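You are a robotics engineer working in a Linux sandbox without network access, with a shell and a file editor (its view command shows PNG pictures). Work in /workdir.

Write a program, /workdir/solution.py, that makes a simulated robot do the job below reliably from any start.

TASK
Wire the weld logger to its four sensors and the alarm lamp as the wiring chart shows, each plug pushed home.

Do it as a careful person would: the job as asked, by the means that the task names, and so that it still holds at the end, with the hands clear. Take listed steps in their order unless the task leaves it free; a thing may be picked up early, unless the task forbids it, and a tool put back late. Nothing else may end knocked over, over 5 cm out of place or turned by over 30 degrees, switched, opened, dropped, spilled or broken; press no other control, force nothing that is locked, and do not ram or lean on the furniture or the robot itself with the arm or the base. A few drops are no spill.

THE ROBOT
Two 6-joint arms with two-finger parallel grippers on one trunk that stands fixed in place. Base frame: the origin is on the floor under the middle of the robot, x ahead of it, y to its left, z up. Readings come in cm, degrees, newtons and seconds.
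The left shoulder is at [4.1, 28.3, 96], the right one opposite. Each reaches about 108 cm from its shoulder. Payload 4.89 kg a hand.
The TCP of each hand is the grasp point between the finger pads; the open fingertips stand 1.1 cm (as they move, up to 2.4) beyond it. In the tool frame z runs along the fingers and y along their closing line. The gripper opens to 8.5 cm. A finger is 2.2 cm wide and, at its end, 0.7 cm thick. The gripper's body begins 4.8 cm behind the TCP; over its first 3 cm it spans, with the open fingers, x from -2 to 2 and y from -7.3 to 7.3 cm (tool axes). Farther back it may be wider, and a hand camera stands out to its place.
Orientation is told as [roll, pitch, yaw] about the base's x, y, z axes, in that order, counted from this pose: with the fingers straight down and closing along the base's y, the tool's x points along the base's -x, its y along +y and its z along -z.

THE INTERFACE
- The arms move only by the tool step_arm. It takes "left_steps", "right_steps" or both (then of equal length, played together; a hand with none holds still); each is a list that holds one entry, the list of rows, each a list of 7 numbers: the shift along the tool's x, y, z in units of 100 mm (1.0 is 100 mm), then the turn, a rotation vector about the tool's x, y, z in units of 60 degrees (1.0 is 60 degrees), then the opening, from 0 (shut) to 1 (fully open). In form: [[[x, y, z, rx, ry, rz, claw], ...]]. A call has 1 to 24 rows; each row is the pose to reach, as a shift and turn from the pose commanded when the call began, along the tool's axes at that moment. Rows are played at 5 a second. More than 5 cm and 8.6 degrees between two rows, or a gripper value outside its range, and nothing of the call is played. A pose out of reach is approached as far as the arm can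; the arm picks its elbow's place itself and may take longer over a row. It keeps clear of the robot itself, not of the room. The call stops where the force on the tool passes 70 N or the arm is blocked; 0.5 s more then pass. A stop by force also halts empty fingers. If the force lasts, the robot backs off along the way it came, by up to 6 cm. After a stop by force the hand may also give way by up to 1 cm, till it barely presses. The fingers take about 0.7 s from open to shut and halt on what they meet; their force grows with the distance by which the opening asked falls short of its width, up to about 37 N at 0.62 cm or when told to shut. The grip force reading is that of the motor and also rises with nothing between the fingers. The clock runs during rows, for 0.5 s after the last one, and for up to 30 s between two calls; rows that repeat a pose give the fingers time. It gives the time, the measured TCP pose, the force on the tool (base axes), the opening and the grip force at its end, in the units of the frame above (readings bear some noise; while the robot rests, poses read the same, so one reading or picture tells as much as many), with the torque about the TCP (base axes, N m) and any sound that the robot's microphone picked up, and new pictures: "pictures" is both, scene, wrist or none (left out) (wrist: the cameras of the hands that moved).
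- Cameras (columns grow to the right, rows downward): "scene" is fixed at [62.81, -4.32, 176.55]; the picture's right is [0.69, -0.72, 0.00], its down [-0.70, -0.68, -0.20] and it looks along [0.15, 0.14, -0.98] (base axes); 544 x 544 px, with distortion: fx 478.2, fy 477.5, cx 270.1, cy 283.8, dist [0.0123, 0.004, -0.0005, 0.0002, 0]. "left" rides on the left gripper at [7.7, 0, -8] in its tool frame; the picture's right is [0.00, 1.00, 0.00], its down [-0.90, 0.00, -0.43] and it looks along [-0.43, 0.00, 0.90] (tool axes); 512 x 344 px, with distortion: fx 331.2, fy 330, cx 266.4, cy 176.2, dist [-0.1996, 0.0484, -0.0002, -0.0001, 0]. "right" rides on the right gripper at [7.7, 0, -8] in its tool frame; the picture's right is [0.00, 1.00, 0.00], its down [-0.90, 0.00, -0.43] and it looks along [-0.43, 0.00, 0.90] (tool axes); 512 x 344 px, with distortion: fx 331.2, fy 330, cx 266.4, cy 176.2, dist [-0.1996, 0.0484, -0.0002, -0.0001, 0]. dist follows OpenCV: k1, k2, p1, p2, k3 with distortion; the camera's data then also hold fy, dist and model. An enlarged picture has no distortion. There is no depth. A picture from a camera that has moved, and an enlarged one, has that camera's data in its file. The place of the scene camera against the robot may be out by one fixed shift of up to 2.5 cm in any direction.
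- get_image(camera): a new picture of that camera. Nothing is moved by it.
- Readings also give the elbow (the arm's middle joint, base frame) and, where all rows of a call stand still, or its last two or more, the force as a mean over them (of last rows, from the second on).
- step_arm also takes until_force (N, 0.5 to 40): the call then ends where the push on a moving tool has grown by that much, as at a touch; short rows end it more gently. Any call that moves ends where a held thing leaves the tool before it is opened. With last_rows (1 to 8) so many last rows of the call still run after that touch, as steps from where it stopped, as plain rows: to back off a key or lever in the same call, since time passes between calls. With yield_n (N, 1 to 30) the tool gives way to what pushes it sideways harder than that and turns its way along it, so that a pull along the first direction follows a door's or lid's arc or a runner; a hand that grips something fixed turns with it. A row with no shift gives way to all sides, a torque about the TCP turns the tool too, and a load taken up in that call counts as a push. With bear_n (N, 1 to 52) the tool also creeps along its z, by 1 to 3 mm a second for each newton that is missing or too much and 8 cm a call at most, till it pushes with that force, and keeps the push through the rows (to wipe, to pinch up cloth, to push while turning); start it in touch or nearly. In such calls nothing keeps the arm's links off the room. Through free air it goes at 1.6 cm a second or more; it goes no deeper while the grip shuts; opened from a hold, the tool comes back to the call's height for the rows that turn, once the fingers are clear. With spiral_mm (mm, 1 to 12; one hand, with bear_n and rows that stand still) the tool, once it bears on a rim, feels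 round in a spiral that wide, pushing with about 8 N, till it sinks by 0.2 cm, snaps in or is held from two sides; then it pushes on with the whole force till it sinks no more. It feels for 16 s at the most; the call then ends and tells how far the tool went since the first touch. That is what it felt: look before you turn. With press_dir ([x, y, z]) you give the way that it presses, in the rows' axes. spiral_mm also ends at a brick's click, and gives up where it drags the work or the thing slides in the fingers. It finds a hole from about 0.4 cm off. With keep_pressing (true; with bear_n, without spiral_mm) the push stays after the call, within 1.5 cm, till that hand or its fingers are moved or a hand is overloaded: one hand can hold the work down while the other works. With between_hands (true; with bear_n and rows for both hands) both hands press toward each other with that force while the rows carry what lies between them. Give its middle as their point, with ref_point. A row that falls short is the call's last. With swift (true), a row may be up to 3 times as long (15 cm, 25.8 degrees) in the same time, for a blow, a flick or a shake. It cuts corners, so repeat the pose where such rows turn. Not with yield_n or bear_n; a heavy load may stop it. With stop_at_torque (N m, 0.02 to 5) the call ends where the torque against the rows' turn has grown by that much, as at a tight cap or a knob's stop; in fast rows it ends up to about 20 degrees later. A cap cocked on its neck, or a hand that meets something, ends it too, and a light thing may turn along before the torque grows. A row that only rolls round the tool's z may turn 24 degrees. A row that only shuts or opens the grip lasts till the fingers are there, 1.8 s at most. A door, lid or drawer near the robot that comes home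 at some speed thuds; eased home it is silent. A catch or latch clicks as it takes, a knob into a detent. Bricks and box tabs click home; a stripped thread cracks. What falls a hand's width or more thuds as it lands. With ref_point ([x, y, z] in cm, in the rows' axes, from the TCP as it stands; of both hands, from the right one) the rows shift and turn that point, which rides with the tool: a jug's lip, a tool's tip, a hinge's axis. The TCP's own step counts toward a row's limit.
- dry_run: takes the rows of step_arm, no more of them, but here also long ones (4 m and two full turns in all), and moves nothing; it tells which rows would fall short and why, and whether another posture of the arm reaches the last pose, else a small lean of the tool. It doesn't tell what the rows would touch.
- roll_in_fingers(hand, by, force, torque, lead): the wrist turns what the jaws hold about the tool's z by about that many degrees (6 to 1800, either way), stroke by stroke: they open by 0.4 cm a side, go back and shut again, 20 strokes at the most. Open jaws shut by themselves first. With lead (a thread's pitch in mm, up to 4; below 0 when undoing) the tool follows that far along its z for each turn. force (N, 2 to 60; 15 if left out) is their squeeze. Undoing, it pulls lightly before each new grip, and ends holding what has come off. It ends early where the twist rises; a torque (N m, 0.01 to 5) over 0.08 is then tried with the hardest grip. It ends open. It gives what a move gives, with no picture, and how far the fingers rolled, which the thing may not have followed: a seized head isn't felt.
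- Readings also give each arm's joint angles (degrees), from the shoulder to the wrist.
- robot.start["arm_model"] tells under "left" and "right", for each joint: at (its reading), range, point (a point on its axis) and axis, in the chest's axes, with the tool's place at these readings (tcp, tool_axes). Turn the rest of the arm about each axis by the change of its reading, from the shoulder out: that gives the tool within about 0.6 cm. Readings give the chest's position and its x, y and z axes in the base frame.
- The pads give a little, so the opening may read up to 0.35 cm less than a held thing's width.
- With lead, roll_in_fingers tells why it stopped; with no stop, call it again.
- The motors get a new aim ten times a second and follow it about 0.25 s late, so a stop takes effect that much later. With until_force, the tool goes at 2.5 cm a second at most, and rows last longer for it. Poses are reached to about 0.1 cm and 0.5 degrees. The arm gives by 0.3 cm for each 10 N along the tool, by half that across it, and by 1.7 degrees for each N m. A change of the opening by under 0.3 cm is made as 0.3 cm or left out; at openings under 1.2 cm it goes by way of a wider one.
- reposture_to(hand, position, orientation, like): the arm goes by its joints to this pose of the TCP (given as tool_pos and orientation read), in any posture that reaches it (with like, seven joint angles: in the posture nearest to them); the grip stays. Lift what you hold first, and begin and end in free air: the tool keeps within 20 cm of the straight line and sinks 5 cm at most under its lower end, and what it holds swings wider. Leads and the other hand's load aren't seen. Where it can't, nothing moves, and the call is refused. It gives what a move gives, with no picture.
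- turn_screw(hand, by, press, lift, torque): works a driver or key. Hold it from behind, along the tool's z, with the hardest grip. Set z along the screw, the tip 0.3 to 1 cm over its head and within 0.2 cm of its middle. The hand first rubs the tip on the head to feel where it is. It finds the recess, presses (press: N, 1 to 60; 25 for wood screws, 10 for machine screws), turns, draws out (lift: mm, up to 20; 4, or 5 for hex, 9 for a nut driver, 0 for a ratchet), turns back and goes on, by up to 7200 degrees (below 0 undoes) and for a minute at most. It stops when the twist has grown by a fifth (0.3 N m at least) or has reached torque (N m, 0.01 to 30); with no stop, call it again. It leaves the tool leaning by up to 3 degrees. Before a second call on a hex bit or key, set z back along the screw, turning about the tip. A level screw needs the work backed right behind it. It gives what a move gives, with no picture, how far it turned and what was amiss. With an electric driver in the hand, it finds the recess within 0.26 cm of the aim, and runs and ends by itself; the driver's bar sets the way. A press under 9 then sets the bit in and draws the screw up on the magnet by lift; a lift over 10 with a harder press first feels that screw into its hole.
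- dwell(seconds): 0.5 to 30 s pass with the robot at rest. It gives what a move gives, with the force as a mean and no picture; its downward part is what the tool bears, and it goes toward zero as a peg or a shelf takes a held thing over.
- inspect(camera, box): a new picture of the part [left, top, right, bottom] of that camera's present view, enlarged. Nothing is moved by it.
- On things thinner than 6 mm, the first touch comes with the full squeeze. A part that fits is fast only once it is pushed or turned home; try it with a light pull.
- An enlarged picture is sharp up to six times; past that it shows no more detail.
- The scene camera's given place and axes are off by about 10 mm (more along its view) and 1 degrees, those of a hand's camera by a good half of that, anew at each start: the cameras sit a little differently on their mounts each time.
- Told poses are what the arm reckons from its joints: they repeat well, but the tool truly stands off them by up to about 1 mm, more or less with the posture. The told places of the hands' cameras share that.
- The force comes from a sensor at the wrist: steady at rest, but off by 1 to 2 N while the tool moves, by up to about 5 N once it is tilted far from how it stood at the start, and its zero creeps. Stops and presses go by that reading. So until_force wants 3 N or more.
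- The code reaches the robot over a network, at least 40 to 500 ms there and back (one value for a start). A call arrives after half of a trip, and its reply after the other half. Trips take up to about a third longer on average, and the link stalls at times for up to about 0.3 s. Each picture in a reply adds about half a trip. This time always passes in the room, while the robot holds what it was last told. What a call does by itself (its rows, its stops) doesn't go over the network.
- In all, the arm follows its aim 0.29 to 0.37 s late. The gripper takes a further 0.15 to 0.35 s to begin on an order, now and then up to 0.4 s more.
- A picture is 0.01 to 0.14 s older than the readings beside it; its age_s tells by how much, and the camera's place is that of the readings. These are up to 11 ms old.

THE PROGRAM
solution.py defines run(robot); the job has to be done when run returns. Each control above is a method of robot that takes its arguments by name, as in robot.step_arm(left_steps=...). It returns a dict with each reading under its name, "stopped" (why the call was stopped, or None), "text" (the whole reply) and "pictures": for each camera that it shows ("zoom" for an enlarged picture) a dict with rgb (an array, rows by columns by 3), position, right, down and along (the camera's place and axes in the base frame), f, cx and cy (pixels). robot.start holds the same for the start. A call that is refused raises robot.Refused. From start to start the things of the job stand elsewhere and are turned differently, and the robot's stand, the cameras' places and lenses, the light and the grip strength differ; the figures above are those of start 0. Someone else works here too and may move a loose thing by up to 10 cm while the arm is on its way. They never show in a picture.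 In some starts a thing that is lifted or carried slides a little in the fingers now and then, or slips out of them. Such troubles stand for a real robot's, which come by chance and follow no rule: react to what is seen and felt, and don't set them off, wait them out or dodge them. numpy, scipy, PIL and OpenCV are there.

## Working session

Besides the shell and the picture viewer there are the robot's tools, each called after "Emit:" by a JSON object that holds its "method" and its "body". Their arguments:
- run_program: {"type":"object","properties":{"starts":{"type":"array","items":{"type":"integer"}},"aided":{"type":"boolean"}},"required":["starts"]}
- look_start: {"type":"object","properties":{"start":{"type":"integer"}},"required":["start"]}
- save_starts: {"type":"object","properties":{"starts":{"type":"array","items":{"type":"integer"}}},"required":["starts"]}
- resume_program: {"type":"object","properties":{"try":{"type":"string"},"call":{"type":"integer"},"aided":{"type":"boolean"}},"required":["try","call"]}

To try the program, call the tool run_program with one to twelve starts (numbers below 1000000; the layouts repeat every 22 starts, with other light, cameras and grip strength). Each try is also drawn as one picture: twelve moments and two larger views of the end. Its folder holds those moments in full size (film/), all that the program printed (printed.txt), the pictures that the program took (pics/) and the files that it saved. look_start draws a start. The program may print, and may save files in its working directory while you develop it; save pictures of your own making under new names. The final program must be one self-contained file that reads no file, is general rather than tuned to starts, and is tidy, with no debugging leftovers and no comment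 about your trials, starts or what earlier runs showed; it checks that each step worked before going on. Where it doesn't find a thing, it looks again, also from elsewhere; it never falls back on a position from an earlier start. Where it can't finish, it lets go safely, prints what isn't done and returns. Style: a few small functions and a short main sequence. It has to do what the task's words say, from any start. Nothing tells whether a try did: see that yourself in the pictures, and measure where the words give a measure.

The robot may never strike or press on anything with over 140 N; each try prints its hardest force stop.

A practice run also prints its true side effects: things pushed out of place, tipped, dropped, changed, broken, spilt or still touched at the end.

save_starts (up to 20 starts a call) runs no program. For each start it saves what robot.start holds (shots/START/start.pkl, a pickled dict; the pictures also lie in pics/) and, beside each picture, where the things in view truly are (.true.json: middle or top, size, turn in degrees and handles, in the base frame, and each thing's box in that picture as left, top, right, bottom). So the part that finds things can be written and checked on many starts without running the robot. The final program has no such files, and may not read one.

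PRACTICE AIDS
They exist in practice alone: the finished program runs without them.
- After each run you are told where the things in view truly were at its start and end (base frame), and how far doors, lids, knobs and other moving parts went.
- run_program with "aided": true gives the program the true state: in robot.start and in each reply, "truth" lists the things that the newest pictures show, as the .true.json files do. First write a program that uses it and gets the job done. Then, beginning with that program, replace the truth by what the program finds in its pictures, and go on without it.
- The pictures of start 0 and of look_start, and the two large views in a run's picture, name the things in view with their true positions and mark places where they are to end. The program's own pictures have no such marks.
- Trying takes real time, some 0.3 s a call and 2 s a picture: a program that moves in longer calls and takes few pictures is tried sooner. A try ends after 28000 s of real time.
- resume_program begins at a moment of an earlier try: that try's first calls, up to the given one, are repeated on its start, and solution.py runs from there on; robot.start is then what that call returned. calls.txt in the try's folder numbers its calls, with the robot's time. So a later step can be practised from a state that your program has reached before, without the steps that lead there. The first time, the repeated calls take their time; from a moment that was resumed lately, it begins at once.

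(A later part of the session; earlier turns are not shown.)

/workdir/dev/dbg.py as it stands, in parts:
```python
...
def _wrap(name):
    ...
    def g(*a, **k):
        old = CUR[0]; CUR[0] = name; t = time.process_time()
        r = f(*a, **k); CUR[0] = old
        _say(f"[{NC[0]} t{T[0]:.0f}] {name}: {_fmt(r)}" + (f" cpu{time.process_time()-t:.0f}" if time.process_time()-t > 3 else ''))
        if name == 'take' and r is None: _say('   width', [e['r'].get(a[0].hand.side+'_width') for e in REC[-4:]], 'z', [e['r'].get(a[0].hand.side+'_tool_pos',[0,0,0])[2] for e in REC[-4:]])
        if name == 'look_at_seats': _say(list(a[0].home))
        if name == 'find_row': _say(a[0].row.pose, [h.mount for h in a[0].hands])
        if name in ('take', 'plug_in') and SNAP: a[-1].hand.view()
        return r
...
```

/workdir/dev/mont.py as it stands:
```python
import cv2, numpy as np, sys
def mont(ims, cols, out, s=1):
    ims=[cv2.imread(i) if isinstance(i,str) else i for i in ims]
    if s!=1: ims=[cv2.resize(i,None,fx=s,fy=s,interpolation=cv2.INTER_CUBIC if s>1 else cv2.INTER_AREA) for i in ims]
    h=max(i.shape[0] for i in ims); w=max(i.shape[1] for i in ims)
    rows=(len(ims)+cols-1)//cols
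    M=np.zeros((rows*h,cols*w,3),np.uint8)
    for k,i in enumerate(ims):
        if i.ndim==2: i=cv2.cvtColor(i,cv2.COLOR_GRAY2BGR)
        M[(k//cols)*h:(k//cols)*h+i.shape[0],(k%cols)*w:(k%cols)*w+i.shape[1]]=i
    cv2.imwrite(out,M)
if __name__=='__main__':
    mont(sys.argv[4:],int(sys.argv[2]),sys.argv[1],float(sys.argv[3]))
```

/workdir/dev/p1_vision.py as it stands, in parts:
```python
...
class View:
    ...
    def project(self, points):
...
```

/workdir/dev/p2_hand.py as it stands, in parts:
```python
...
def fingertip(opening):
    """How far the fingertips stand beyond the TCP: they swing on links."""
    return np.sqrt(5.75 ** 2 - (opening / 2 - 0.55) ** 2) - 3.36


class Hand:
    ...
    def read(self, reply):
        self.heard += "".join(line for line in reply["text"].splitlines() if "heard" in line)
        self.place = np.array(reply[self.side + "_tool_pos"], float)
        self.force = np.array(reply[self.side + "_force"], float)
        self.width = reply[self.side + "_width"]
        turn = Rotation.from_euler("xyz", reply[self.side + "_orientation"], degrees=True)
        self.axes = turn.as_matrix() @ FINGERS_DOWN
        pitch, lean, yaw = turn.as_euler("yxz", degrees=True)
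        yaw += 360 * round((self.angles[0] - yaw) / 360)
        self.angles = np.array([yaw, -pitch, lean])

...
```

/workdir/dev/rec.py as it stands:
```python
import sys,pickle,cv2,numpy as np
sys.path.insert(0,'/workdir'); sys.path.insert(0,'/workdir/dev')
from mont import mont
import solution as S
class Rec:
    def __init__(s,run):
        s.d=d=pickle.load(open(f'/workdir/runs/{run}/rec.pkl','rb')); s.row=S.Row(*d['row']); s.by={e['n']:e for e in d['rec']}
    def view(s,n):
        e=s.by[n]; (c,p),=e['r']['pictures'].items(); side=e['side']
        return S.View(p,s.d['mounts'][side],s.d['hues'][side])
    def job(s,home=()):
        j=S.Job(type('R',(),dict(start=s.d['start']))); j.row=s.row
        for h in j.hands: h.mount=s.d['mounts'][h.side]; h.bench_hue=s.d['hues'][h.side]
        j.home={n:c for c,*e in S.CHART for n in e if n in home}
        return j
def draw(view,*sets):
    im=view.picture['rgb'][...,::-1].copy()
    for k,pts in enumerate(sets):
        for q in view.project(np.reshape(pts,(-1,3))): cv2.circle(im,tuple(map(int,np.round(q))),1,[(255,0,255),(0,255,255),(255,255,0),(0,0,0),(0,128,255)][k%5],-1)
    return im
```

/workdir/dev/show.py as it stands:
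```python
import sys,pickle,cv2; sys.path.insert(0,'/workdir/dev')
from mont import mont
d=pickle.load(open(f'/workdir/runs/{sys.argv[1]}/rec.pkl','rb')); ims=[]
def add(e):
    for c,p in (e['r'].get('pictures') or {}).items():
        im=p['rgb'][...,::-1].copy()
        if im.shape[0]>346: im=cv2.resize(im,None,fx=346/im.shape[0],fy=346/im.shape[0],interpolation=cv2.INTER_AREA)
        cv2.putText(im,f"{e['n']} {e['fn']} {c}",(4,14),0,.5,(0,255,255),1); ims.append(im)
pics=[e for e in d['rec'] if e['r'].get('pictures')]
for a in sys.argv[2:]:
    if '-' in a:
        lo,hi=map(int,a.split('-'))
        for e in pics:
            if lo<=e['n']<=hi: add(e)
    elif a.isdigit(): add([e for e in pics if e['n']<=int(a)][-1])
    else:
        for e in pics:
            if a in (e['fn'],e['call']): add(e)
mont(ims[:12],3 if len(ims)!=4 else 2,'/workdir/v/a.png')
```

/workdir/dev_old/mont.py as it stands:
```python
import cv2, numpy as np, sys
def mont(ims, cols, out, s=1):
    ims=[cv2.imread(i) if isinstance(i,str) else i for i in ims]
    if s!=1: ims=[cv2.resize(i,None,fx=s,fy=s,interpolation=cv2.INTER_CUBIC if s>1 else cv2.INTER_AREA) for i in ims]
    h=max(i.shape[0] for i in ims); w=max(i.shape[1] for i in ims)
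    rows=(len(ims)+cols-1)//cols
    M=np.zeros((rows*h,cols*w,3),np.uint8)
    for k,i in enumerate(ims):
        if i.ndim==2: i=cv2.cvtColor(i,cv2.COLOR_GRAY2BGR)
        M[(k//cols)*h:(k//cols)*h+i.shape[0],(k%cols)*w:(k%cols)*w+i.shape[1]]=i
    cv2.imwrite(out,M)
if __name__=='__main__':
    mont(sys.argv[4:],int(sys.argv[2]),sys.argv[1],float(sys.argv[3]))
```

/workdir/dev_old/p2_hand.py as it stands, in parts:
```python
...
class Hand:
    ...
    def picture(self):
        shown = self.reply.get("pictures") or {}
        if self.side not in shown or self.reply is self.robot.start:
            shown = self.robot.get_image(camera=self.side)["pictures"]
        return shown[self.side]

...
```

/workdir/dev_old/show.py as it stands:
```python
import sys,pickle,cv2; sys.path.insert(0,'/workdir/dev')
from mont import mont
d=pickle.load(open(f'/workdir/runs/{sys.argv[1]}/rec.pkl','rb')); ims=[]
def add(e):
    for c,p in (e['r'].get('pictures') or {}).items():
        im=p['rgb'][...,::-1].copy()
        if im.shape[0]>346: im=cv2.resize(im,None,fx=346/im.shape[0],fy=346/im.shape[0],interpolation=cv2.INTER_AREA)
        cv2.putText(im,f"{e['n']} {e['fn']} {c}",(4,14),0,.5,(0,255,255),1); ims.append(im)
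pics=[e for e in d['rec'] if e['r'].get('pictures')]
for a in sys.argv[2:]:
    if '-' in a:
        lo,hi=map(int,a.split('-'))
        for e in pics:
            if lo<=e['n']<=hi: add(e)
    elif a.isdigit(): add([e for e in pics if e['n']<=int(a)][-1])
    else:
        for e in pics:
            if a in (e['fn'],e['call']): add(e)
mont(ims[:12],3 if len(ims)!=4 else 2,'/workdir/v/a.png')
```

```bash
cd /workdir; cat > dev/sum.py <<'E'
import sys,re
args=[a for a in sys.argv[1:] if a[0]!='-']; full='-f' in sys.argv
for run in args:
    print('=====',run)
    L=open(f'/workdir/runs/{run}/log.txt').read().splitlines(); out=[]; seats=[]; last=''
    for i,l in enumerate(L):
        n=re.match(r'\s*\[(\d+)',l); n=n[1] if n else ''
        if 'survey:' in l:
            ps=re.findall(r'(\w)\(([-\d.]+),([-\d.]+),[\d.]+,([-\d]+),([\d.]+)\)',l)
            if full: out.append(f'\n[{n}] '+' '.join(f'{c}{float(x):.0f},{float(y):.0f}'+(f'?{s[1:]}' if float(s)<.3 else '') for c,x,y,a,s in ps))
            continue
        m=re.search(r'(choose|look_at_plug|look_at_lead): Hold\((\w+) (\w) (\w+) \[\s*(\S+)\s+([^\s\]]+)\s*\] sc(\S+) ang\[\s*(\S+)\s+(\S+)\s+([^\s\]]+)\s*\] w(\S+) s(\S+) z\S+ -> (.*) c(\S+)\)',l)
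        if m:
            t=f"{m[2]} {m[3]} {m[4][0]}{float(m[5]):.0f},{float(m[6]):.0f}"+(f" ln{m[10]}" if m[2]=='side' and float(m[10]) else '')+(f" s{m[12]}" if m[2]=='side' and abs(float(m[12])+.7)>.3 else '')+(f" >{m[13][:4]}" if m[13]!='None' else '')+f" c{m[14]}"+(f" sc{m[7]}" if float(m[7])<.6 else '')
            if m[1]=='choose': last=t
            if m[1]!='choose' or m[2]=='fish': out.append(f'\n{n} {t}')
            continue
        if re.search(r'look_at_(plug|lead): None',l): out.append(f'\n{n} {last} NOTSEEN'); continue
        m=re.search(r'outline tip \[\s*(\S+)\s+(\S+)\s+([^\s\]]+)\s*\] rise (\S+) sc (\S+)',l)
        if m:
            if float(m[3])==0 and float(m[4])==0: seats.append(f'{float(m[1]):.2f}/{float(m[2]):.2f}/{m[5][1:]}')
            elif abs(float(m[3]))>.25 or abs(float(m[4]))>4 or float(m[5])<.55: out.append(f' fit({float(m[1]):.1f},{float(m[3]):.1f},r{float(m[4]):.0f},{m[5][1:]})')
            continue
        if 'look_at_seats' in l: out.append(f'\n{n} SEATS '+' '.join(seats)+' OUT:'+l.split(':')[1]); seats=[]; continue
        if 'stop=' in l:
            fn=l.split()[1]; 
            if 'heard' in l and 'snap' not in l: out.append(f' [{n} {fn} '+re.search(r"heard: ([^']*)",l)[1]+']')
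            if 'snap' in l: out.append(' snap'+('' if fn in('plug_in','press_again') else f'[{n} {fn}]'))
            elif 'left the tool' in l: out.append(f' [{n} {fn} LOST]')
            elif 'stop= ' not in l and fn not in ('take','lay_down','is_fast'): out.append(f' [{n} {fn} '+('F' if 'force on' in l else l.split('stop=')[1][:40])+']')
            continue
        if 'take: None' in l: out.append(' MISS'+re.sub(r' z .*','',L[i+1]).replace('   width ','')); continue
        if 'free_spot' in l: out.append(' to'+re.sub(r'\s+',' ',l.split(':')[1])[:-5]); continue
        if 'is_fast' in l: out.append(' fast:'+l.split(': ')[1][0]); continue
        if 'plug_in: False' in l: out.append(' NOTIN'); continue
        if 'press_again:' in l: out.append(' pressed')
    print(''.join(out))
E
python3 dev/sum.py 018_start55 018_start62 018_start42 018_start28 018_start38 018_start41
```

```text
===== 018_start55

28 side l r70,7 >CURR c0.0 snap
43 side l b67,-3 >VOLT c0.6 snap
58 side r w85,-22 >ALAR c0.1 snap
73 side r r64,5 >B c0.0 snap
88 side r y76,-30 s-1.2 >WIRE c0.3 fit(-0.8,-0.4,r-14,.54) [96 plug_in F] fit(0.3,0.9,r24,.75) fast:F snap
107 side r y69,-21 >E c0.0 snap
122 side l g78,-11 s-1.2 >GAS  c0.2 snap
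137 side r w79,-31 s-0.1 >C c3.3 snap
152 end r g82,-12 c3.2 to [-4.03 1.2
165 side r g77,-10 s-1.2 >A c2.1 fit(-0.1,-0.1,r-8,.61) snap
184 side r b69,19 s-1.8 >D c4.6 sc0.22 NOTSEEN
194 side r b69,19 s-1.2 >D c7.9 sc0.19 NOTSEEN
203 lead2 l b69,19 c6.9 sc0.19 to [ 0.68 -5.1
219 side r b76,13 >D c8.8 sc0.21 NOTSEEN
228 side r b68,16 s-1.8 >D c3.5 sc0.26 NOTSEEN
239 end l b68,16 c7.3 sc0.26 NOTSEEN
248 side r b68,16 s-1.2 >D c8.9 sc0.21 NOTSEEN
258 lead4 l b90,12 c4.6 sc0.00 to [-18.04 8.9 [263 carry F]
275 side r b69,15 s-1.8 >D c10.8 sc0.18 NOTSEEN
285 lead22 l b89,14 c7.5 sc0.16 to [0. 0
301 lead4 l b91,14 c4.7 sc0.00 to [-17.91 8.2 [306 carry F]
317 side r b68,16 s-1.2 >D c13.0 sc0.20 NOTSEEN
326 end l b68,16 c12.1 sc0.27 NOTSEEN
334 lead6 l b91,14 c7.1 sc0.00 to [-16.66 8.9 [339 carry F]
350 side r b68,16 >D c13.7 sc0.23 NOTSEEN
358 side r b70,15 s-1.8 >D c7.0 sc0.18 NOTSEEN
366 lead8 l b91,11 c7.7 sc0.00 to [-17.29 -17. [371 carry F]
382 lead7 l b91,15 c9.2 sc0.00 to [-15.88 -18.4 [387 carry F]
398 side r b72,14 >D c3.7 sc0.23 MISS[3.07, 0.65, 3.12, 3.12]
413 lead8 l b72,15 c7.4 sc0.15 to [ -7.24 -21.9 [418 carry pop]
426 end l b78,-2 c3.1 to [-5.41 -0.9
439 side r b76,-5 >D c0.1 snap
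463 SEATS 0.18/-0.00/.54 0.11/-0.01/.21 0.17/-0.03/.48 0.20/0.07/.55 0.18/0.04/.56 0.15/0.04/.65 0.19/0.08/.60 0.14/0.11/.57 0.00/-0.02/.49 0.16/0.04/.55 OUT:  WIRE SPEED [469 press_again F] pressed
476 side l b88,16 >VOLT c0.3 snap
500 SEATS 0.17/-0.04/.53 0.19/0.01/.56 0.19/-0.02/.47 0.21/0.06/.56 0.19/0.05/.56 0.16/0.02/.65 0.18/0.07/.60 0.15/0.10/.55 0.06/-0.00/.51 0.15/0.06/.55 OUT: 
===== 018_start62

28 end r w85,-20 c4.1 to [-8.55 -0.19
41 side r w81,-19 ln-7. >ALAR c1.1 snap
56 side r y63,-13 >E c0.0 snap
71 side l r72,-0 s-1.2 >CURR c0.1 snap
86 side r y71,-7 >WIRE c0.0 snap
101 side l b73,7 >VOLT c0.1 snap
116 side r w74,-20 s-0.1 >C c3.7 sc0.59 [124 plug_in F] fit(-0.3,-0.8,r-11,.56) fast:T
133 side r b69,11 >D c0.1 snap
148 side l g81,6 ln13. >GAS  c1.7 snap
163 side l g77,6 >A c0.0 snap
178 side l r69,2 s-1.2 >B c0.4 snap
202 SEATS 0.17/0.00/.51 0.18/0.02/.51 0.22/0.04/.46 0.24/0.06/.54 0.16/0.02/.59 0.10/0.10/.34 0.13/0.08/.60 0.01/0.28/.47 0.20/0.07/.53 0.19/0.04/.56 OUT:  E [208 press_again F] pressed
224 SEATS 0.18/0.03/.52 0.19/0.03/.51 0.21/0.05/.47 0.22/0.08/.54 0.18/0.03/.58 0.11/0.08/.32 0.14/0.08/.61 0.17/0.09/.57 0.20/0.09/.54 0.18/0.04/.56 OUT: 
===== 018_start42

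28 side l r69,2 >CURR c0.0 snap
43 end l g82,10 c3.1 [47 take LOST] MISS[6.44, 0.0, 6.41, 6.41]
54 end l g83,11 c3.8 to [-6.73 -4.42
67 end l w81,-8 c3.0 to [-4.12 6.79
80 side r w76,-1 s-0.1 >ALAR c0.2 fit(-0.0,-0.1,r-10,.63) snap
95 side l g81,9 ln13. >GAS  c1.7 snap
111 side r y70,-13 >E c0.0 snap
126 side r w75,-23 >C c0.0 snap
141 side r y62,-6 >WIRE c0.0 snap
156 side l g74,5 s-0.1 >A c0.2 snap
171 side l r68,-1 >B c0.0 snap
186 end l b71,9 c3.1 to [-5.01 -4.41
199 side r b66,5 >D c0.5 snap
214 end l b70,6 c3.6 sc0.59 to [-3.36 -3.01
228 fish l b58,0 c4.0 sc0.00 to [-0.2 -0.2
245 side l b66,-1 >VOLT c0.1 snap
269 SEATS 0.24/-0.01/.60 0.21/-0.01/.60 0.16/-0.01/.53 0.14/0.04/.65 0.23/0.06/.54 0.21/0.01/.67 0.15/0.27/.53 0.24/0.06/.55 0.18/0.06/.52 0.11/0.04/.56 OUT:  D [275 press_again F] pressed
291 SEATS 0.22/-0.01/.61 0.21/-0.01/.59 0.18/0.00/.53 0.17/0.03/.64 0.24/0.06/.56 0.21/0.01/.67 0.19/0.06/.60 0.23/0.05/.56 0.23/0.04/.52 0.15/0.03/.55 OUT: 
===== 018_start28

28 end l g84,13 c4.1 MISS[6.45, 0.0, 6.45, 6.45]
39 side l b68,8 >VOLT c0.0 [46 plug_in thud] snap
57 lead3 l g83,12 c3.9 to [-15.58 0.5
73 side r w80,-14 >ALAR c0.1 snap
91 side r y64,-16 s-0.1 >E c0.3 snap
109 side l r75,-2 >CURR c0.1 snap
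127 side r w73,-21 >C c0.0 snap
145 side r y62,2 >WIRE c0.0 snap
163 side l g80,10 s-1.2 >GAS  c0.1 snap
181 side l r71,1 >B c0.0 snap
199 side l g70,4 >A c0.0 snap
215 fish l b58,22 c4.0 sc0.00 to [1.64 6.1 [223 carry F]
234 fish l b58,23 c6.0 sc0.00 [240 fish F] to [1.66 5.4 [241 carry F]
249 side r b61,14 >D c0.6 snap
273 SEATS 0.20/0.03/.63 0.06/0.11/.59 0.19/0.01/.54 0.23/0.02/.65 0.25/0.00/.64 0.23/-0.01/.75 0.25/0.02/.66 0.26/0.00/.67 0.25/0.05/.58 0.22/0.04/.63 OUT:  VOLTAGE [279 press_again F] pressed
295 SEATS 0.23/0.01/.64 0.13/0.02/.63 0.20/0.01/.54 0.23/0.02/.63 0.23/0.01/.65 0.21/-0.01/.76 0.25/0.03/.66 0.27/0.01/.66 0.22/0.03/.57 0.20/0.02/.63 OUT: 
===== 018_start38

28 side r y62,-13 >WIRE c0.0 snap
43 side l r75,-2 >CURR c0.0 snap
58 side l b76,6 s-1.2 >VOLT c0.1 snap
73 end l g82,4 c3.1 to [-6.62 5.39
86 end l w81,-11 c3.0 to [-5.38 5.39
99 end l g79,8 c3.0 [103 take LOST] MISS[6.45, 0.0, 6.45, 6.45]
110 lead31 l g85,8 c8.5 sc0.52 to [-18.82 20.78
123 side r y68,-10 >E c0.0 snap
138 side r r76,2 >B c0.0 snap
153 side l g70,28 s-0.1 >GAS  c1.2 fit(-0.1,-0.3,r2,.74) snap
168 lead20 l g83,20 c6.9 sc0.45 to [ -1.64 -19.8
181 end l b73,-10 c3.2 to [-4.02 -1.6
194 end l w74,-6 c3.4 to [-0.8 8.2
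207 side r w73,2 >ALAR c0.0 fit(-0.2,-0.0,r-12,.61) snap
222 side r w74,-6 >C c1.0 fit(0.4,0.3,r7,.69) snap
237 side r b70,-12 >D c0.1 fit(0.1,0.2,r4,.75) snap
255 lead9 l g84,-10 c5.4 sc0.31 to [-8.26 13.79
268 lead5 l g82,6 c6.1 sc0.47 to [-9.76 -2.31 [273 carry F]
281 lead6 l g82,6 c8.0 sc0.47 MISS[2.0, 0.09, 1.96, 1.96]
292 lead4 l g82,6 c10.4 sc0.49 to [-10.22 -2.31 [297 carry F]
305 lead4 l g83,7 c3.9 sc0.39 to [-11.13 -3.71
318 side l g70,7 >A c0.0 fit(0.0,-0.1,r-8,.65) snap
342 SEATS 0.20/-0.04/.58 0.21/-0.03/.59 0.09/0.04/.56 0.22/0.01/.61 0.22/0.03/.62 0.24/0.04/.68 0.13/0.11/.65 0.24/0.02/.61 0.20/0.04/.55 0.12/0.04/.59 OUT: 
===== 018_start41

28 end l g84,16 c3.0 to [-9.18 1.19
41 end r w83,-20 c3.1 MISS[6.44, 0.0, 6.44, 6.44]
52 end r w84,-21 c3.7 to [-7.73 -3.01
65 side r y64,-17 >E c0.0 snap
80 side l r79,1 >CURR c0.2 snap
95 end r w80,-24 c3.0 to [-6.91 -2.31
108 side r y82,-1 s-1.2 >WIRE c0.1 snap
123 side l g80,17 ln7. >A c1.0 snap
138 side l r73,6 >B c1.6 snap
156 lead8 l g84,-4 c5.6 sc0.44 to [-16.03 -5.12 [161 carry F]
172 lead13 l g84,-4 c8.4 sc0.45 to [-17.3 -12.82 [177 carry F]
188 end r w72,-26 c3.1 to [-3.28 -2.3
204 side r w69,-29 >ALAR c0.1 snap
222 end l b68,-2 c3.0 to [ 4.47 -2.3
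238 side l b72,-4 >VOLT c0.0 snap
253 side l g80,-4 ln7. >GAS  c1.0 sc0.40 fit(-0.5,-1.3,r-29,.52) [261 plug_in F] fit(-1.0,0.9,r-0,.54) fast:F snap
272 side r w71,-22 >C c0.0 snap
287 side r b67,9 >D c0.3 snap
311 SEATS 0.21/0.03/.63 0.11/0.06/.60 0.22/0.05/.55 0.08/0.09/.63 0.18/-0.02/.62 0.21/-0.01/.72 0.22/0.03/.65 0.24/0.06/.66 0.23/0.06/.55 0.19/0.01/.63 OUT: 
```

```bash
cd /workdir; python3 dev/show.py 018_start55 163 178 179 181 184 203 216 258 301 398 413 426; cp v/a.png v/b.png; python3 dev/show.py 018_start62 113-131 look_at_seats;  grep -h "carry step_arm\|fish step_arm" runs/018_start*/log.txt | sed 's/step_arm stop=//; s/the force on the tool changed by as much as//' | cut -c1-140
```

```text
   [223] carry row 13 (left hand):   [] p=[62.72, 21.52, 94.0] f=[-0.4, 1.0, -0.3] w=0.33
   [240] fish row 5 (left hand):  w [] p=[48.68, 22.72, 51.19] f=[0.9, 5.0, 3.9] w=0.33
   [241] carry row 23 (left hand):   [] p=[63.96, 21.71, 80.34] f=[-0.2, 0.7, 0.3] w=0.33
   [273] carry row 3 (left hand):  w [] p=[75.68, 9.24, 79.72] f=[1.1, -0.1, -0.4] w=0.24
   [297] carry row 3 (left hand):  w [] p=[77.59, 9.84, 80.4] f=[1.3, -0.8, -2.4] w=0.35
   [161] carry row 2 (left hand):  w [] p=[78.27, 3.47, 77.67] f=[1.5, 0.3, -1.4] w=0.4
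   [177] carry row 2 (left hand):  w [] p=[77.6, 3.52, 78.02] f=[1.8, 0.0, -1.0] w=0.23
   [263] carry row 1 (left hand):  w [] p=[83.84, 12.67, 77.33] f=[2.0, -0.3, -1.2] w=0.39
   [306] carry row 1 (left hand):  w [] p=[84.4, 12.66, 76.93] f=[3.0, 0.1, -1.3] w=0.39
   [339] carry row 2 (left hand):  w [] p=[82.68, 12.76, 78.17] f=[1.4, -0.4, -1.2] w=0.29
   [371] carry row 2 (left hand):  w [] p=[82.6, 12.68, 78.38] f=[3.7, -0.3, -1.9] w=0.23
   [387] carry row 2 (left hand):  w [] p=[81.86, 12.63, 78.35] f=[2.2, 0.3, -1.0] w=0.29
   [418] carry  ['heard: pop'] p=[74.35, -9.5, 77.83] f=[-0.6, 0.7, 0.2] w=0.29
```

View /workdir/v/b.png

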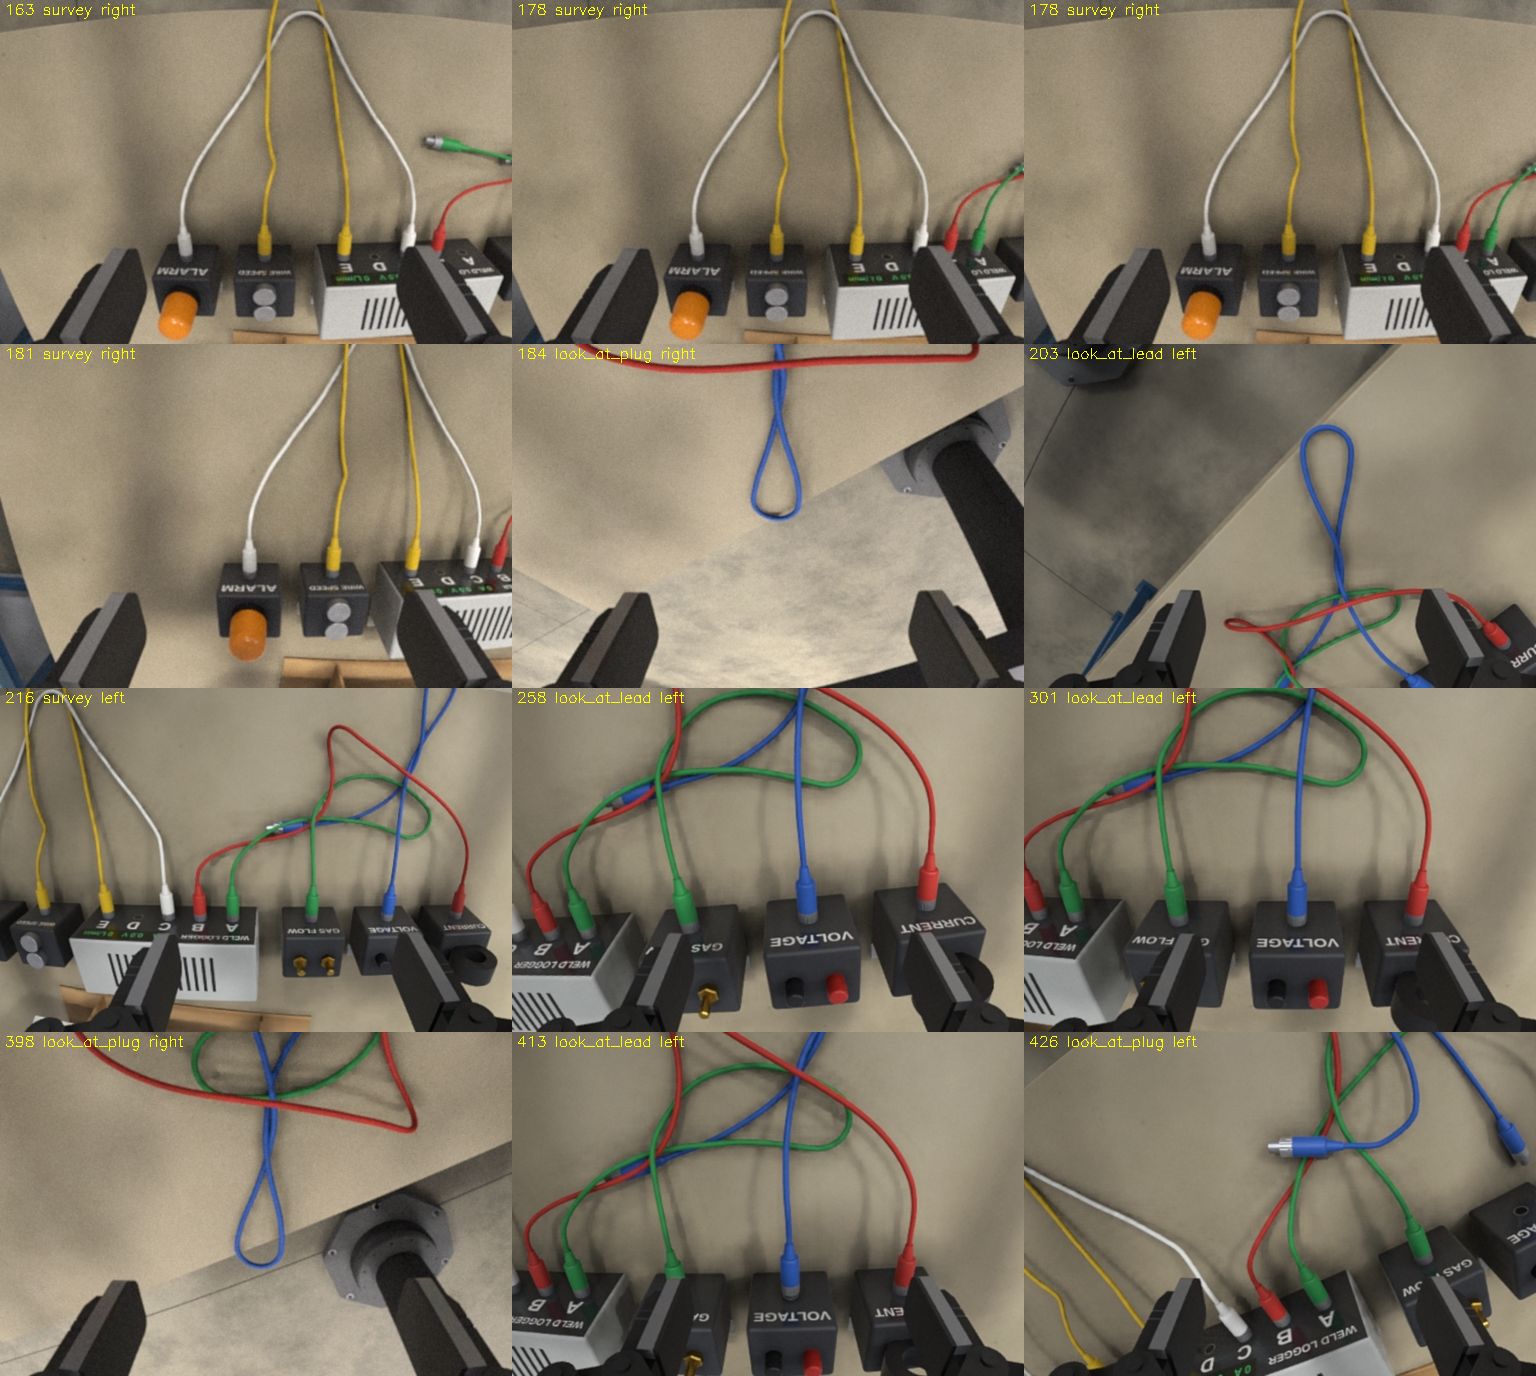

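View /workdir/v/a.png

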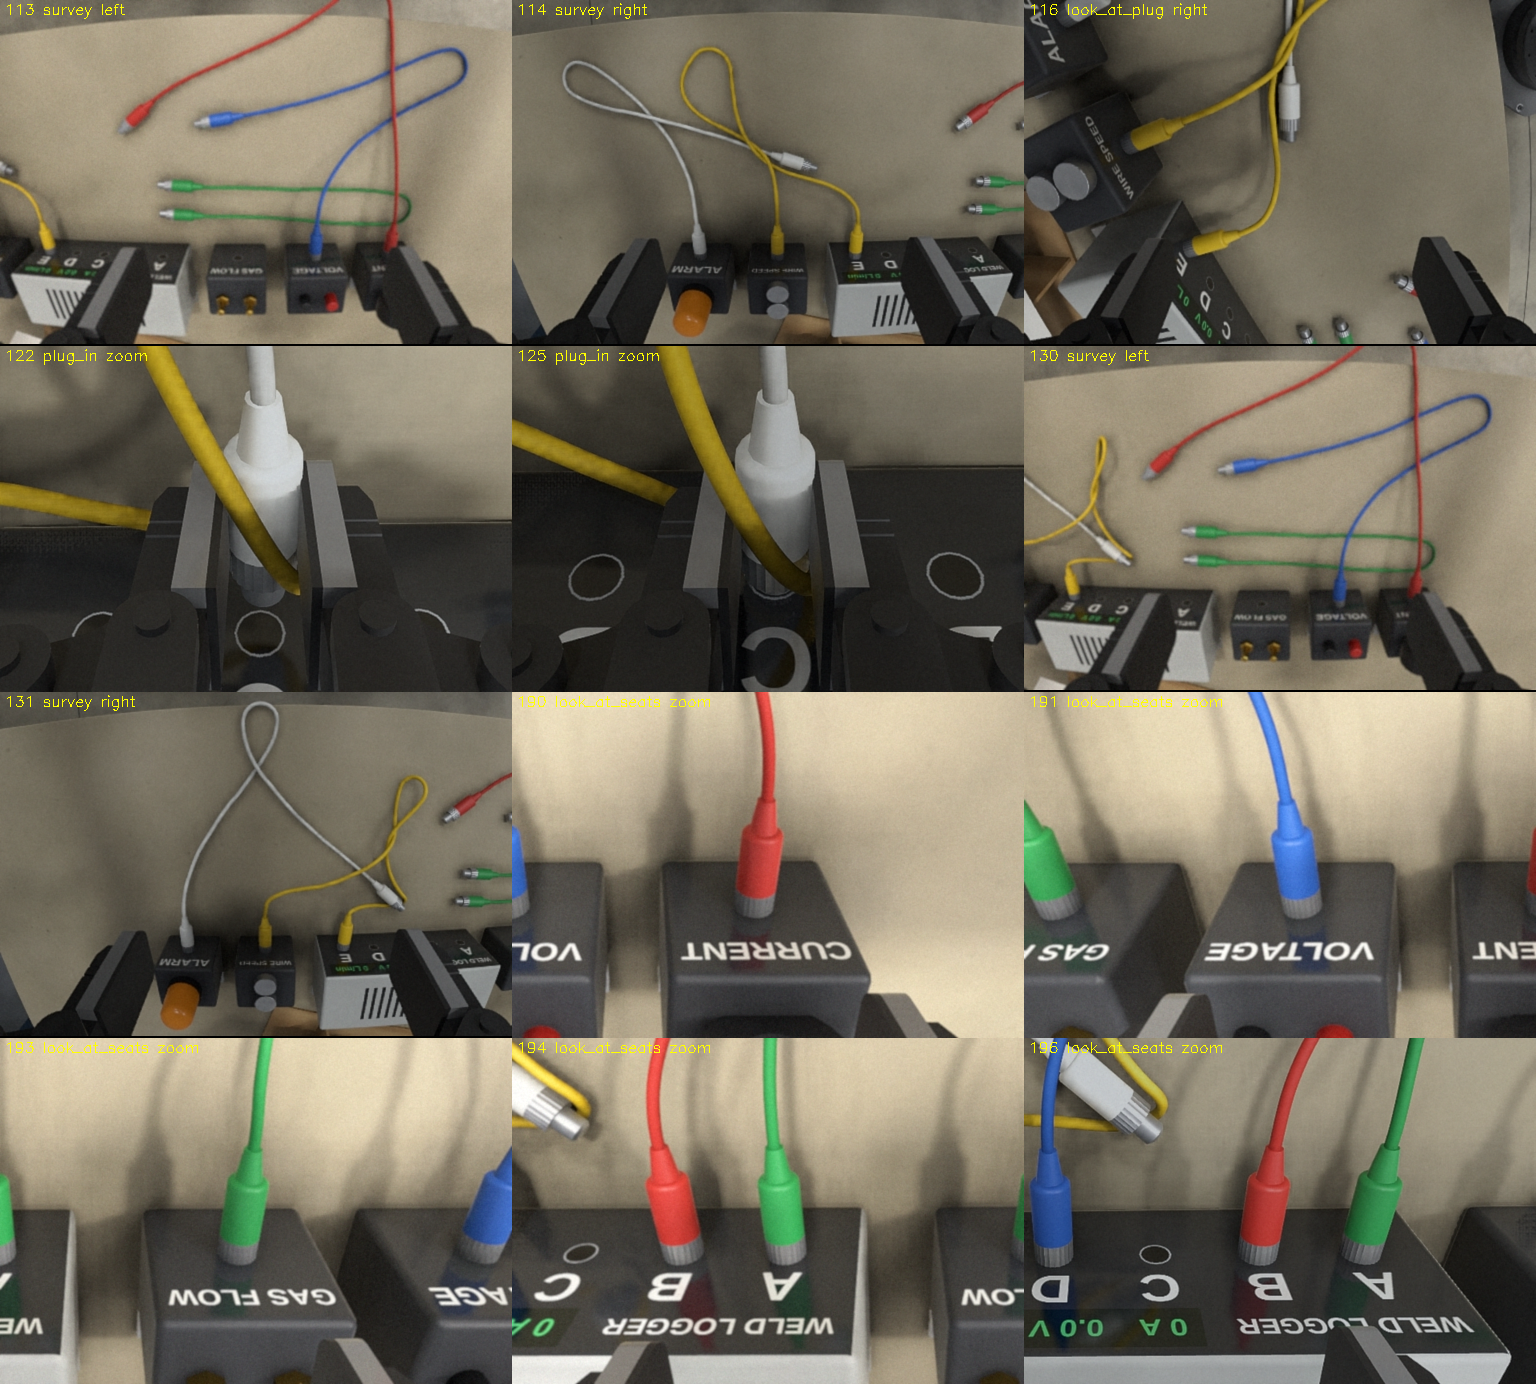

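```bash
cd /workdir/dev; cat > t_hold.py <<'E'
# draw finger footprints on close looks: args run:call ...
from rec import *
import re
ims=[]
for a in sys.argv[1:]:
    run,n=a.split(':'); n=int(n); r=Rec(run); v=r.view(n); side=r.by[n]['side']
    e=next(r.by[k] for k in range(n+1,n+8) if r.by[k]['fn']=='take' and r.by[k+1]['r'].get(side+'_width',9)<r.by[k]['r'].get(side+'_width',0)-.3 and r.by[k]['r'][side+'_tool_pos'][2]<82)
    q=e['r']; p=np.array(q[side+'_tool_pos']); w=q[side+'_width']; R=S.Rotation.from_euler('xyz',q[side+'_orientation'],degrees=True).as_matrix()@S.FINGERS_DOWN
    im=v.picture['rgb'][...,::-1].copy(); c=v.project(p+R@[0,0,S.fingertip(w)])
    im=cv2.resize(im,None,fx=2,fy=2,interpolation=cv2.INTER_CUBIC)
    for s in (-1,1):
        pts=np.array([(x,s*(w/2+y),S.fingertip(w)) for x,y in((-1.1,0),(1.1,0),(1.1,.7),(-1.1,.7))])
        cv2.polylines(im,[(v.project(p+pts@R.T)*2+.5).astype(np.int32)],True,(255,0,255),1)
    x,y=np.clip((c*2).astype(int),(190,150),(1024-190,688-150)); im=im[y-150:y+150,x-190:x+190].copy()
    w2=r.by[e['n']+1]['r'][side+'_width']
    cv2.putText(im,f'{a} z{p[2]:.2f} w{w2}',(4,14),0,.5,(0,255,255),1); ims.append(im)
mont(ims,4,'/workdir/v/a.png')
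E
python3 t_hold.py 018_start42:43 018_start28:28 018_start38:99 018_start41:41 014_start40:43 018_start42:54 018_start41:52 018_start62:28 018_start38:268 018_start38:281 018_start38:292 018_start38:305 018_start41:156 018_start41:172 018_start41:253 018_start42:214
```

```text
(no output)
```

View /workdir/v/a.png

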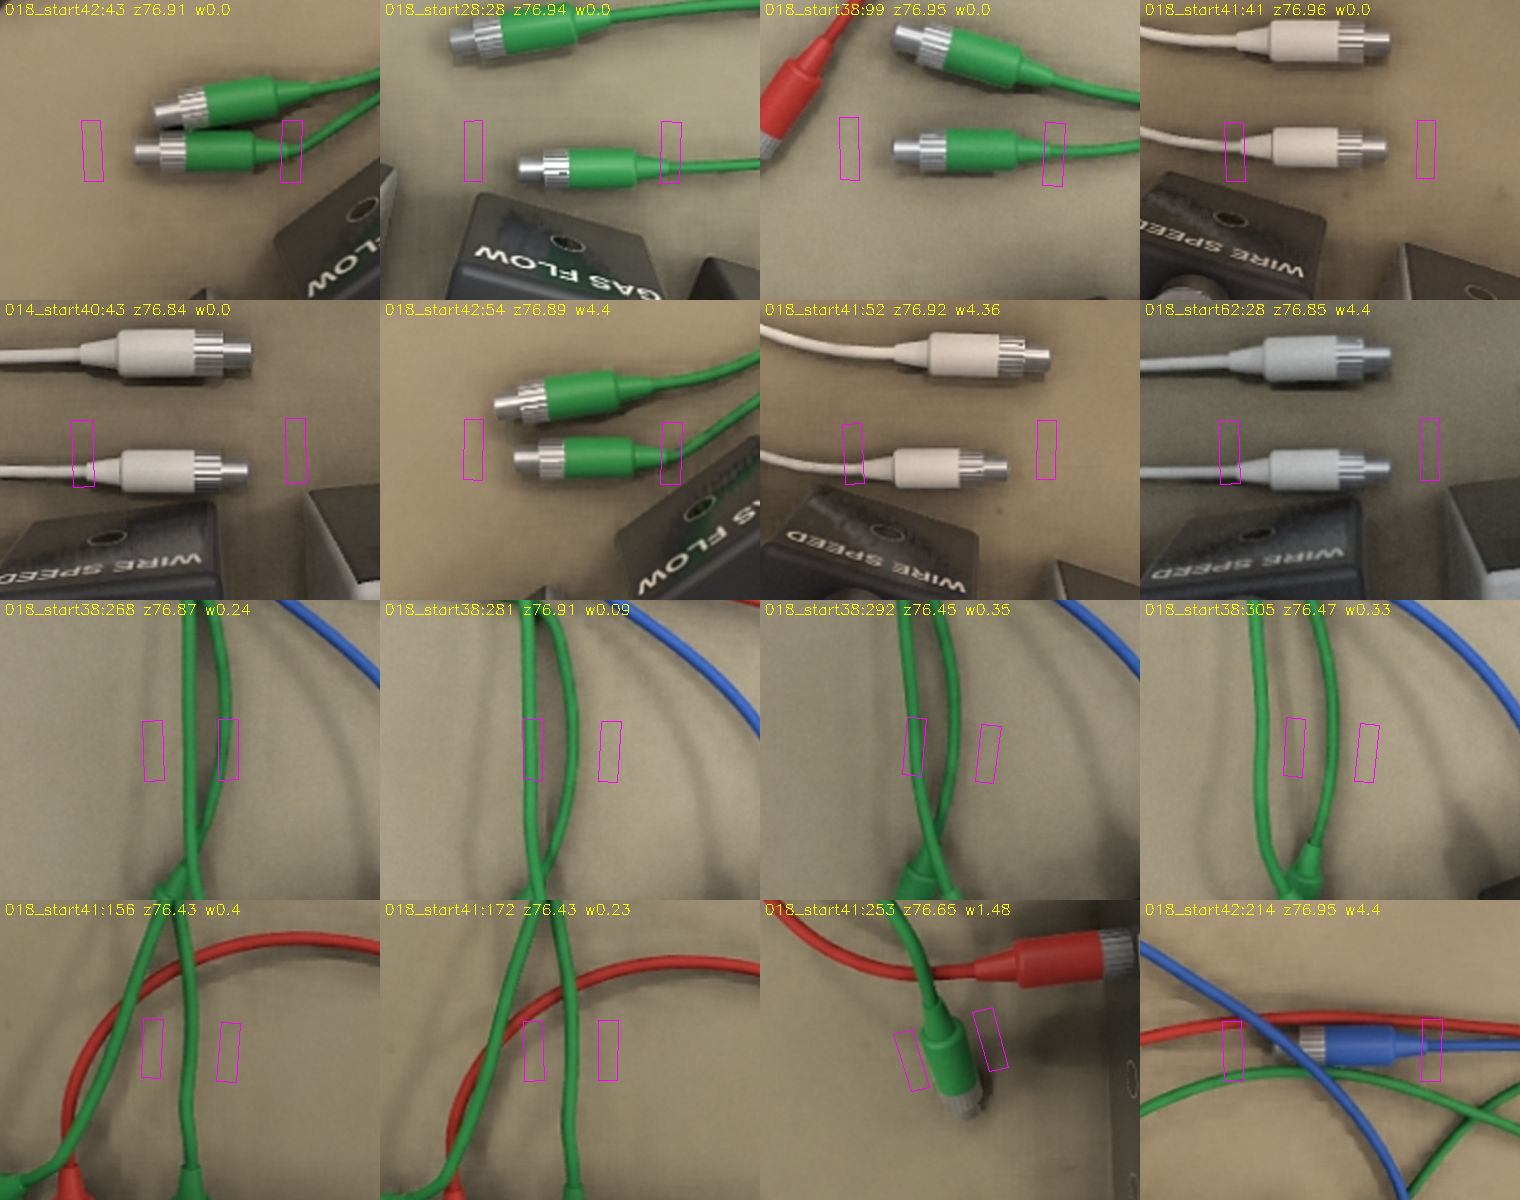

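```bash
cd /workdir/dev; cat > t_drag.py <<'E'
import sys,re,glob,numpy as np,os
SOCK={"CURRENT": 36.5, "VOLTAGE": 27.0, "GAS FLOW": 17.5, "A": 8.0, "B": 4.0, "C": 0.0,"D": -4.0, "E": -8.0, "WIRE SPEED": -17.5, "ALARM": -27.0}
rows=[]
for f in sorted(sum((glob.glob(f'/workdir/runs/{p}*/log.txt') for p in sys.argv[1:]),[])):
    L=open(f).read().splitlines()
    if 'find_row' not in L[0]: continue
    x0,y0=map(float,re.findall(r'-?[\d.]+',L[1])[:2]); seen=set(); cur=None; hold=None; pend=None
    for l in L:
        if 'survey:' in l:
            cur=[(c,x0-float(x),float(y)-y0,int(a),float(s)) for c,x,y,a,s in re.findall(r'(\w)\(([-\d.]+),([-\d.]+),[\d.]+,([-\d]+),([\d.]+)\)',l)]
            if pend:
                c,p1,p2,t=pend; q=[p for p in cur if p[0]==c and p[4]>.3]; pend=None
                sg=1 if c in 'rgb' else -1
                rows.append((sg*(SOCK[t]-p1[2]),f"{f.split('/')[3][:3]+f.split('/')[3][9:]:7} {c} b{p1[1]:3.0f} >{t[:4]:4} back{sg*(SOCK[t]-p1[2]):4.0f} | mate b{p2[1]:3.0f} -> "+(f"b{q[0][1]:3.0f} db{q[0][1]-p2[1]:4.0f} dback{sg*(q[0][2]-p2[2]):4.0f}" if q else 'lost')))
        m=re.search(r'take: Hold\(side \w (\w)\w+ \[\s*(\S+)\s+([^\s\]]+).* -> (.*) c',l)
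        if m: hold=m
        if 'plug_in: True' in l and hold[1] not in seen:
            seen.add(hold[1]); own=sorted((p for p in cur if p[0]==hold[1]),key=lambda p:np.hypot(p[1]-x0+float(hold[2]),p[2]-float(hold[3])+y0))
            if len(own)==2: pend=(hold[1],own[0],own[1],hold[4])
for _,r in sorted(rows): print(r)
E
python3 t_drag.py 011 014 018
```

```text
Traceback (most recent call last):
  File "/workdir/dev/t_drag.py", line 17, in <module>
    if 'plug_in: True' in l and hold[1] not in seen:
                                ~~~~^^^
TypeError: 'NoneType' object is not subscriptable
```

```bash
cd /workdir/dev; python3 t_drag.py 014 018
```

```text
01838   g b 16 >GAS  back -20 | mate b 15 -> b  3 db -13 dback -11
01440   w b  5 >C    back -15 | mate b  1 -> b  2 db   1 dback -12
01842   b b 20 >D    back -13 | mate b 16 -> b 16 db  -0 dback  -2
01841   g b  6 >A    back -13 | mate b 12 -> b 16 db   4 dback -15
01841   y b 22 >E    back  -5 | mate b 18 -> b  4 db -15 dback -18
01828   y b 22 >E    back  -3 | mate b 18 -> b 22 db   4 dback -19
01440   g b  9 >A    back  -2 | mate b  5 -> lost
01862   y b 23 >E    back  -1 | mate b 19 -> b 15 db  -4 dback  -7
01842   y b 16 >E    back  -1 | mate b 20 -> b 24 db   4 dback  -7
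01855   y b 15 >WIRE back   2 | mate b 19 -> b 22 db   3 dback  -9
01433   y b 15 >WIRE back   2 | mate b 18 -> b 18 db  -0 dback  -2
01841   w b 17 >ALAR back   3 | mate b 14 -> b 15 db   1 dback  -3
0144    g b  9 >GAS  back   3 | mate b 18 -> b 27 db   9 dback  -2
01828   g b  6 >GAS  back   3 | mate b 15 -> b 16 db   1 dback  -2
0144    y b 17 >WIRE back   3 | mate b 22 -> b 28 db   6 dback   0
01842   g b  5 >GAS  back   4 | mate b 10 -> b 12 db   2 dback  -2
01862   g b  5 >GAS  back   7 | mate b  9 -> b  9 db   0 dback   0
01440   y b 15 >WIRE back   8 | mate b 22 -> b 21 db  -0 dback  -1
01838   b b 11 >VOLT back  11 | mate b 20 -> b 18 db  -1 dback  -1
01433   b b 21 >VOLT back  12 | mate b 24 -> b 26 db   2 dback  -4
01862   w b  5 >ALAR back  12 | mate b 10 -> b 14 db   4 dback  -0
01838   y b 24 >WIRE back  14 | mate b 21 -> b 18 db  -3 dback  -6
01855   g b 13 >GAS  back  14 | mate b 10 -> b 10 db   0 dback  -0
01433   g b 13 >GAS  back  14 | mate b 18 -> b 18 db   0 dback   2
01828   b b 18 >VOLT back  14 | mate b 22 -> lost
01855   r b 21 >CURR back  15 | mate b 25 -> b 25 db   0 dback   0
01862   b b 13 >VOLT back  16 | mate b 17 -> b 17 db  -0 dback   5
01440   b b 13 >VOLT back  16 | mate b 17 -> b 17 db   0 dback   5
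01855   b b 24 >VOLT back  16 | mate b 20 -> b 13 db  -7 dback   2
01828   w b  6 >ALAR back  17 | mate b 10 -> b 13 db   3 dback   7
0144    r b 24 >CURR back  19 | mate b 20 -> b 19 db  -1 dback   4
01855   w b  6 >ALAR back  19 | mate b 10 -> b 11 db   1 dback   8
01433   w b 10 >ALAR back  20 | mate b  6 -> b  8 db   2 dback   7
0144    w b  8 >ALAR back  21 | mate b 12 -> b 13 db   1 dback   4
01841   b b 14 >VOLT back  26 | mate b 20 -> b 19 db  -1 dback  10
0144    b b 16 >VOLT back  29 | mate b 20 -> b 17 db  -3 dback   5
01838   r b 11 >CURR back  29 | mate b 14 -> b 11 db  -3 dback   7
01842   w b 11 >ALAR back  30 | mate b 10 -> b 11 db   1 dback  18
01842   r b 17 >CURR back  31 | mate b 21 -> b 18 db  -3 dback  -0
01841   r b  7 >CURR back  31 | mate b 11 -> b 13 db   2 dback   5
01440   r b 14 >CURR back  32 | mate b 17 -> b 18 db   0 dback   5
01862   r b 14 >CURR back  32 | mate b 18 -> b 17 db  -0 dback   4
01828   r b 11 >CURR back  34 | mate b 15 -> b 15 db  -0 dback   2
01838   w b 13 >ALAR back  38 | mate b 11 -> b 12 db   0 dback  -0
```

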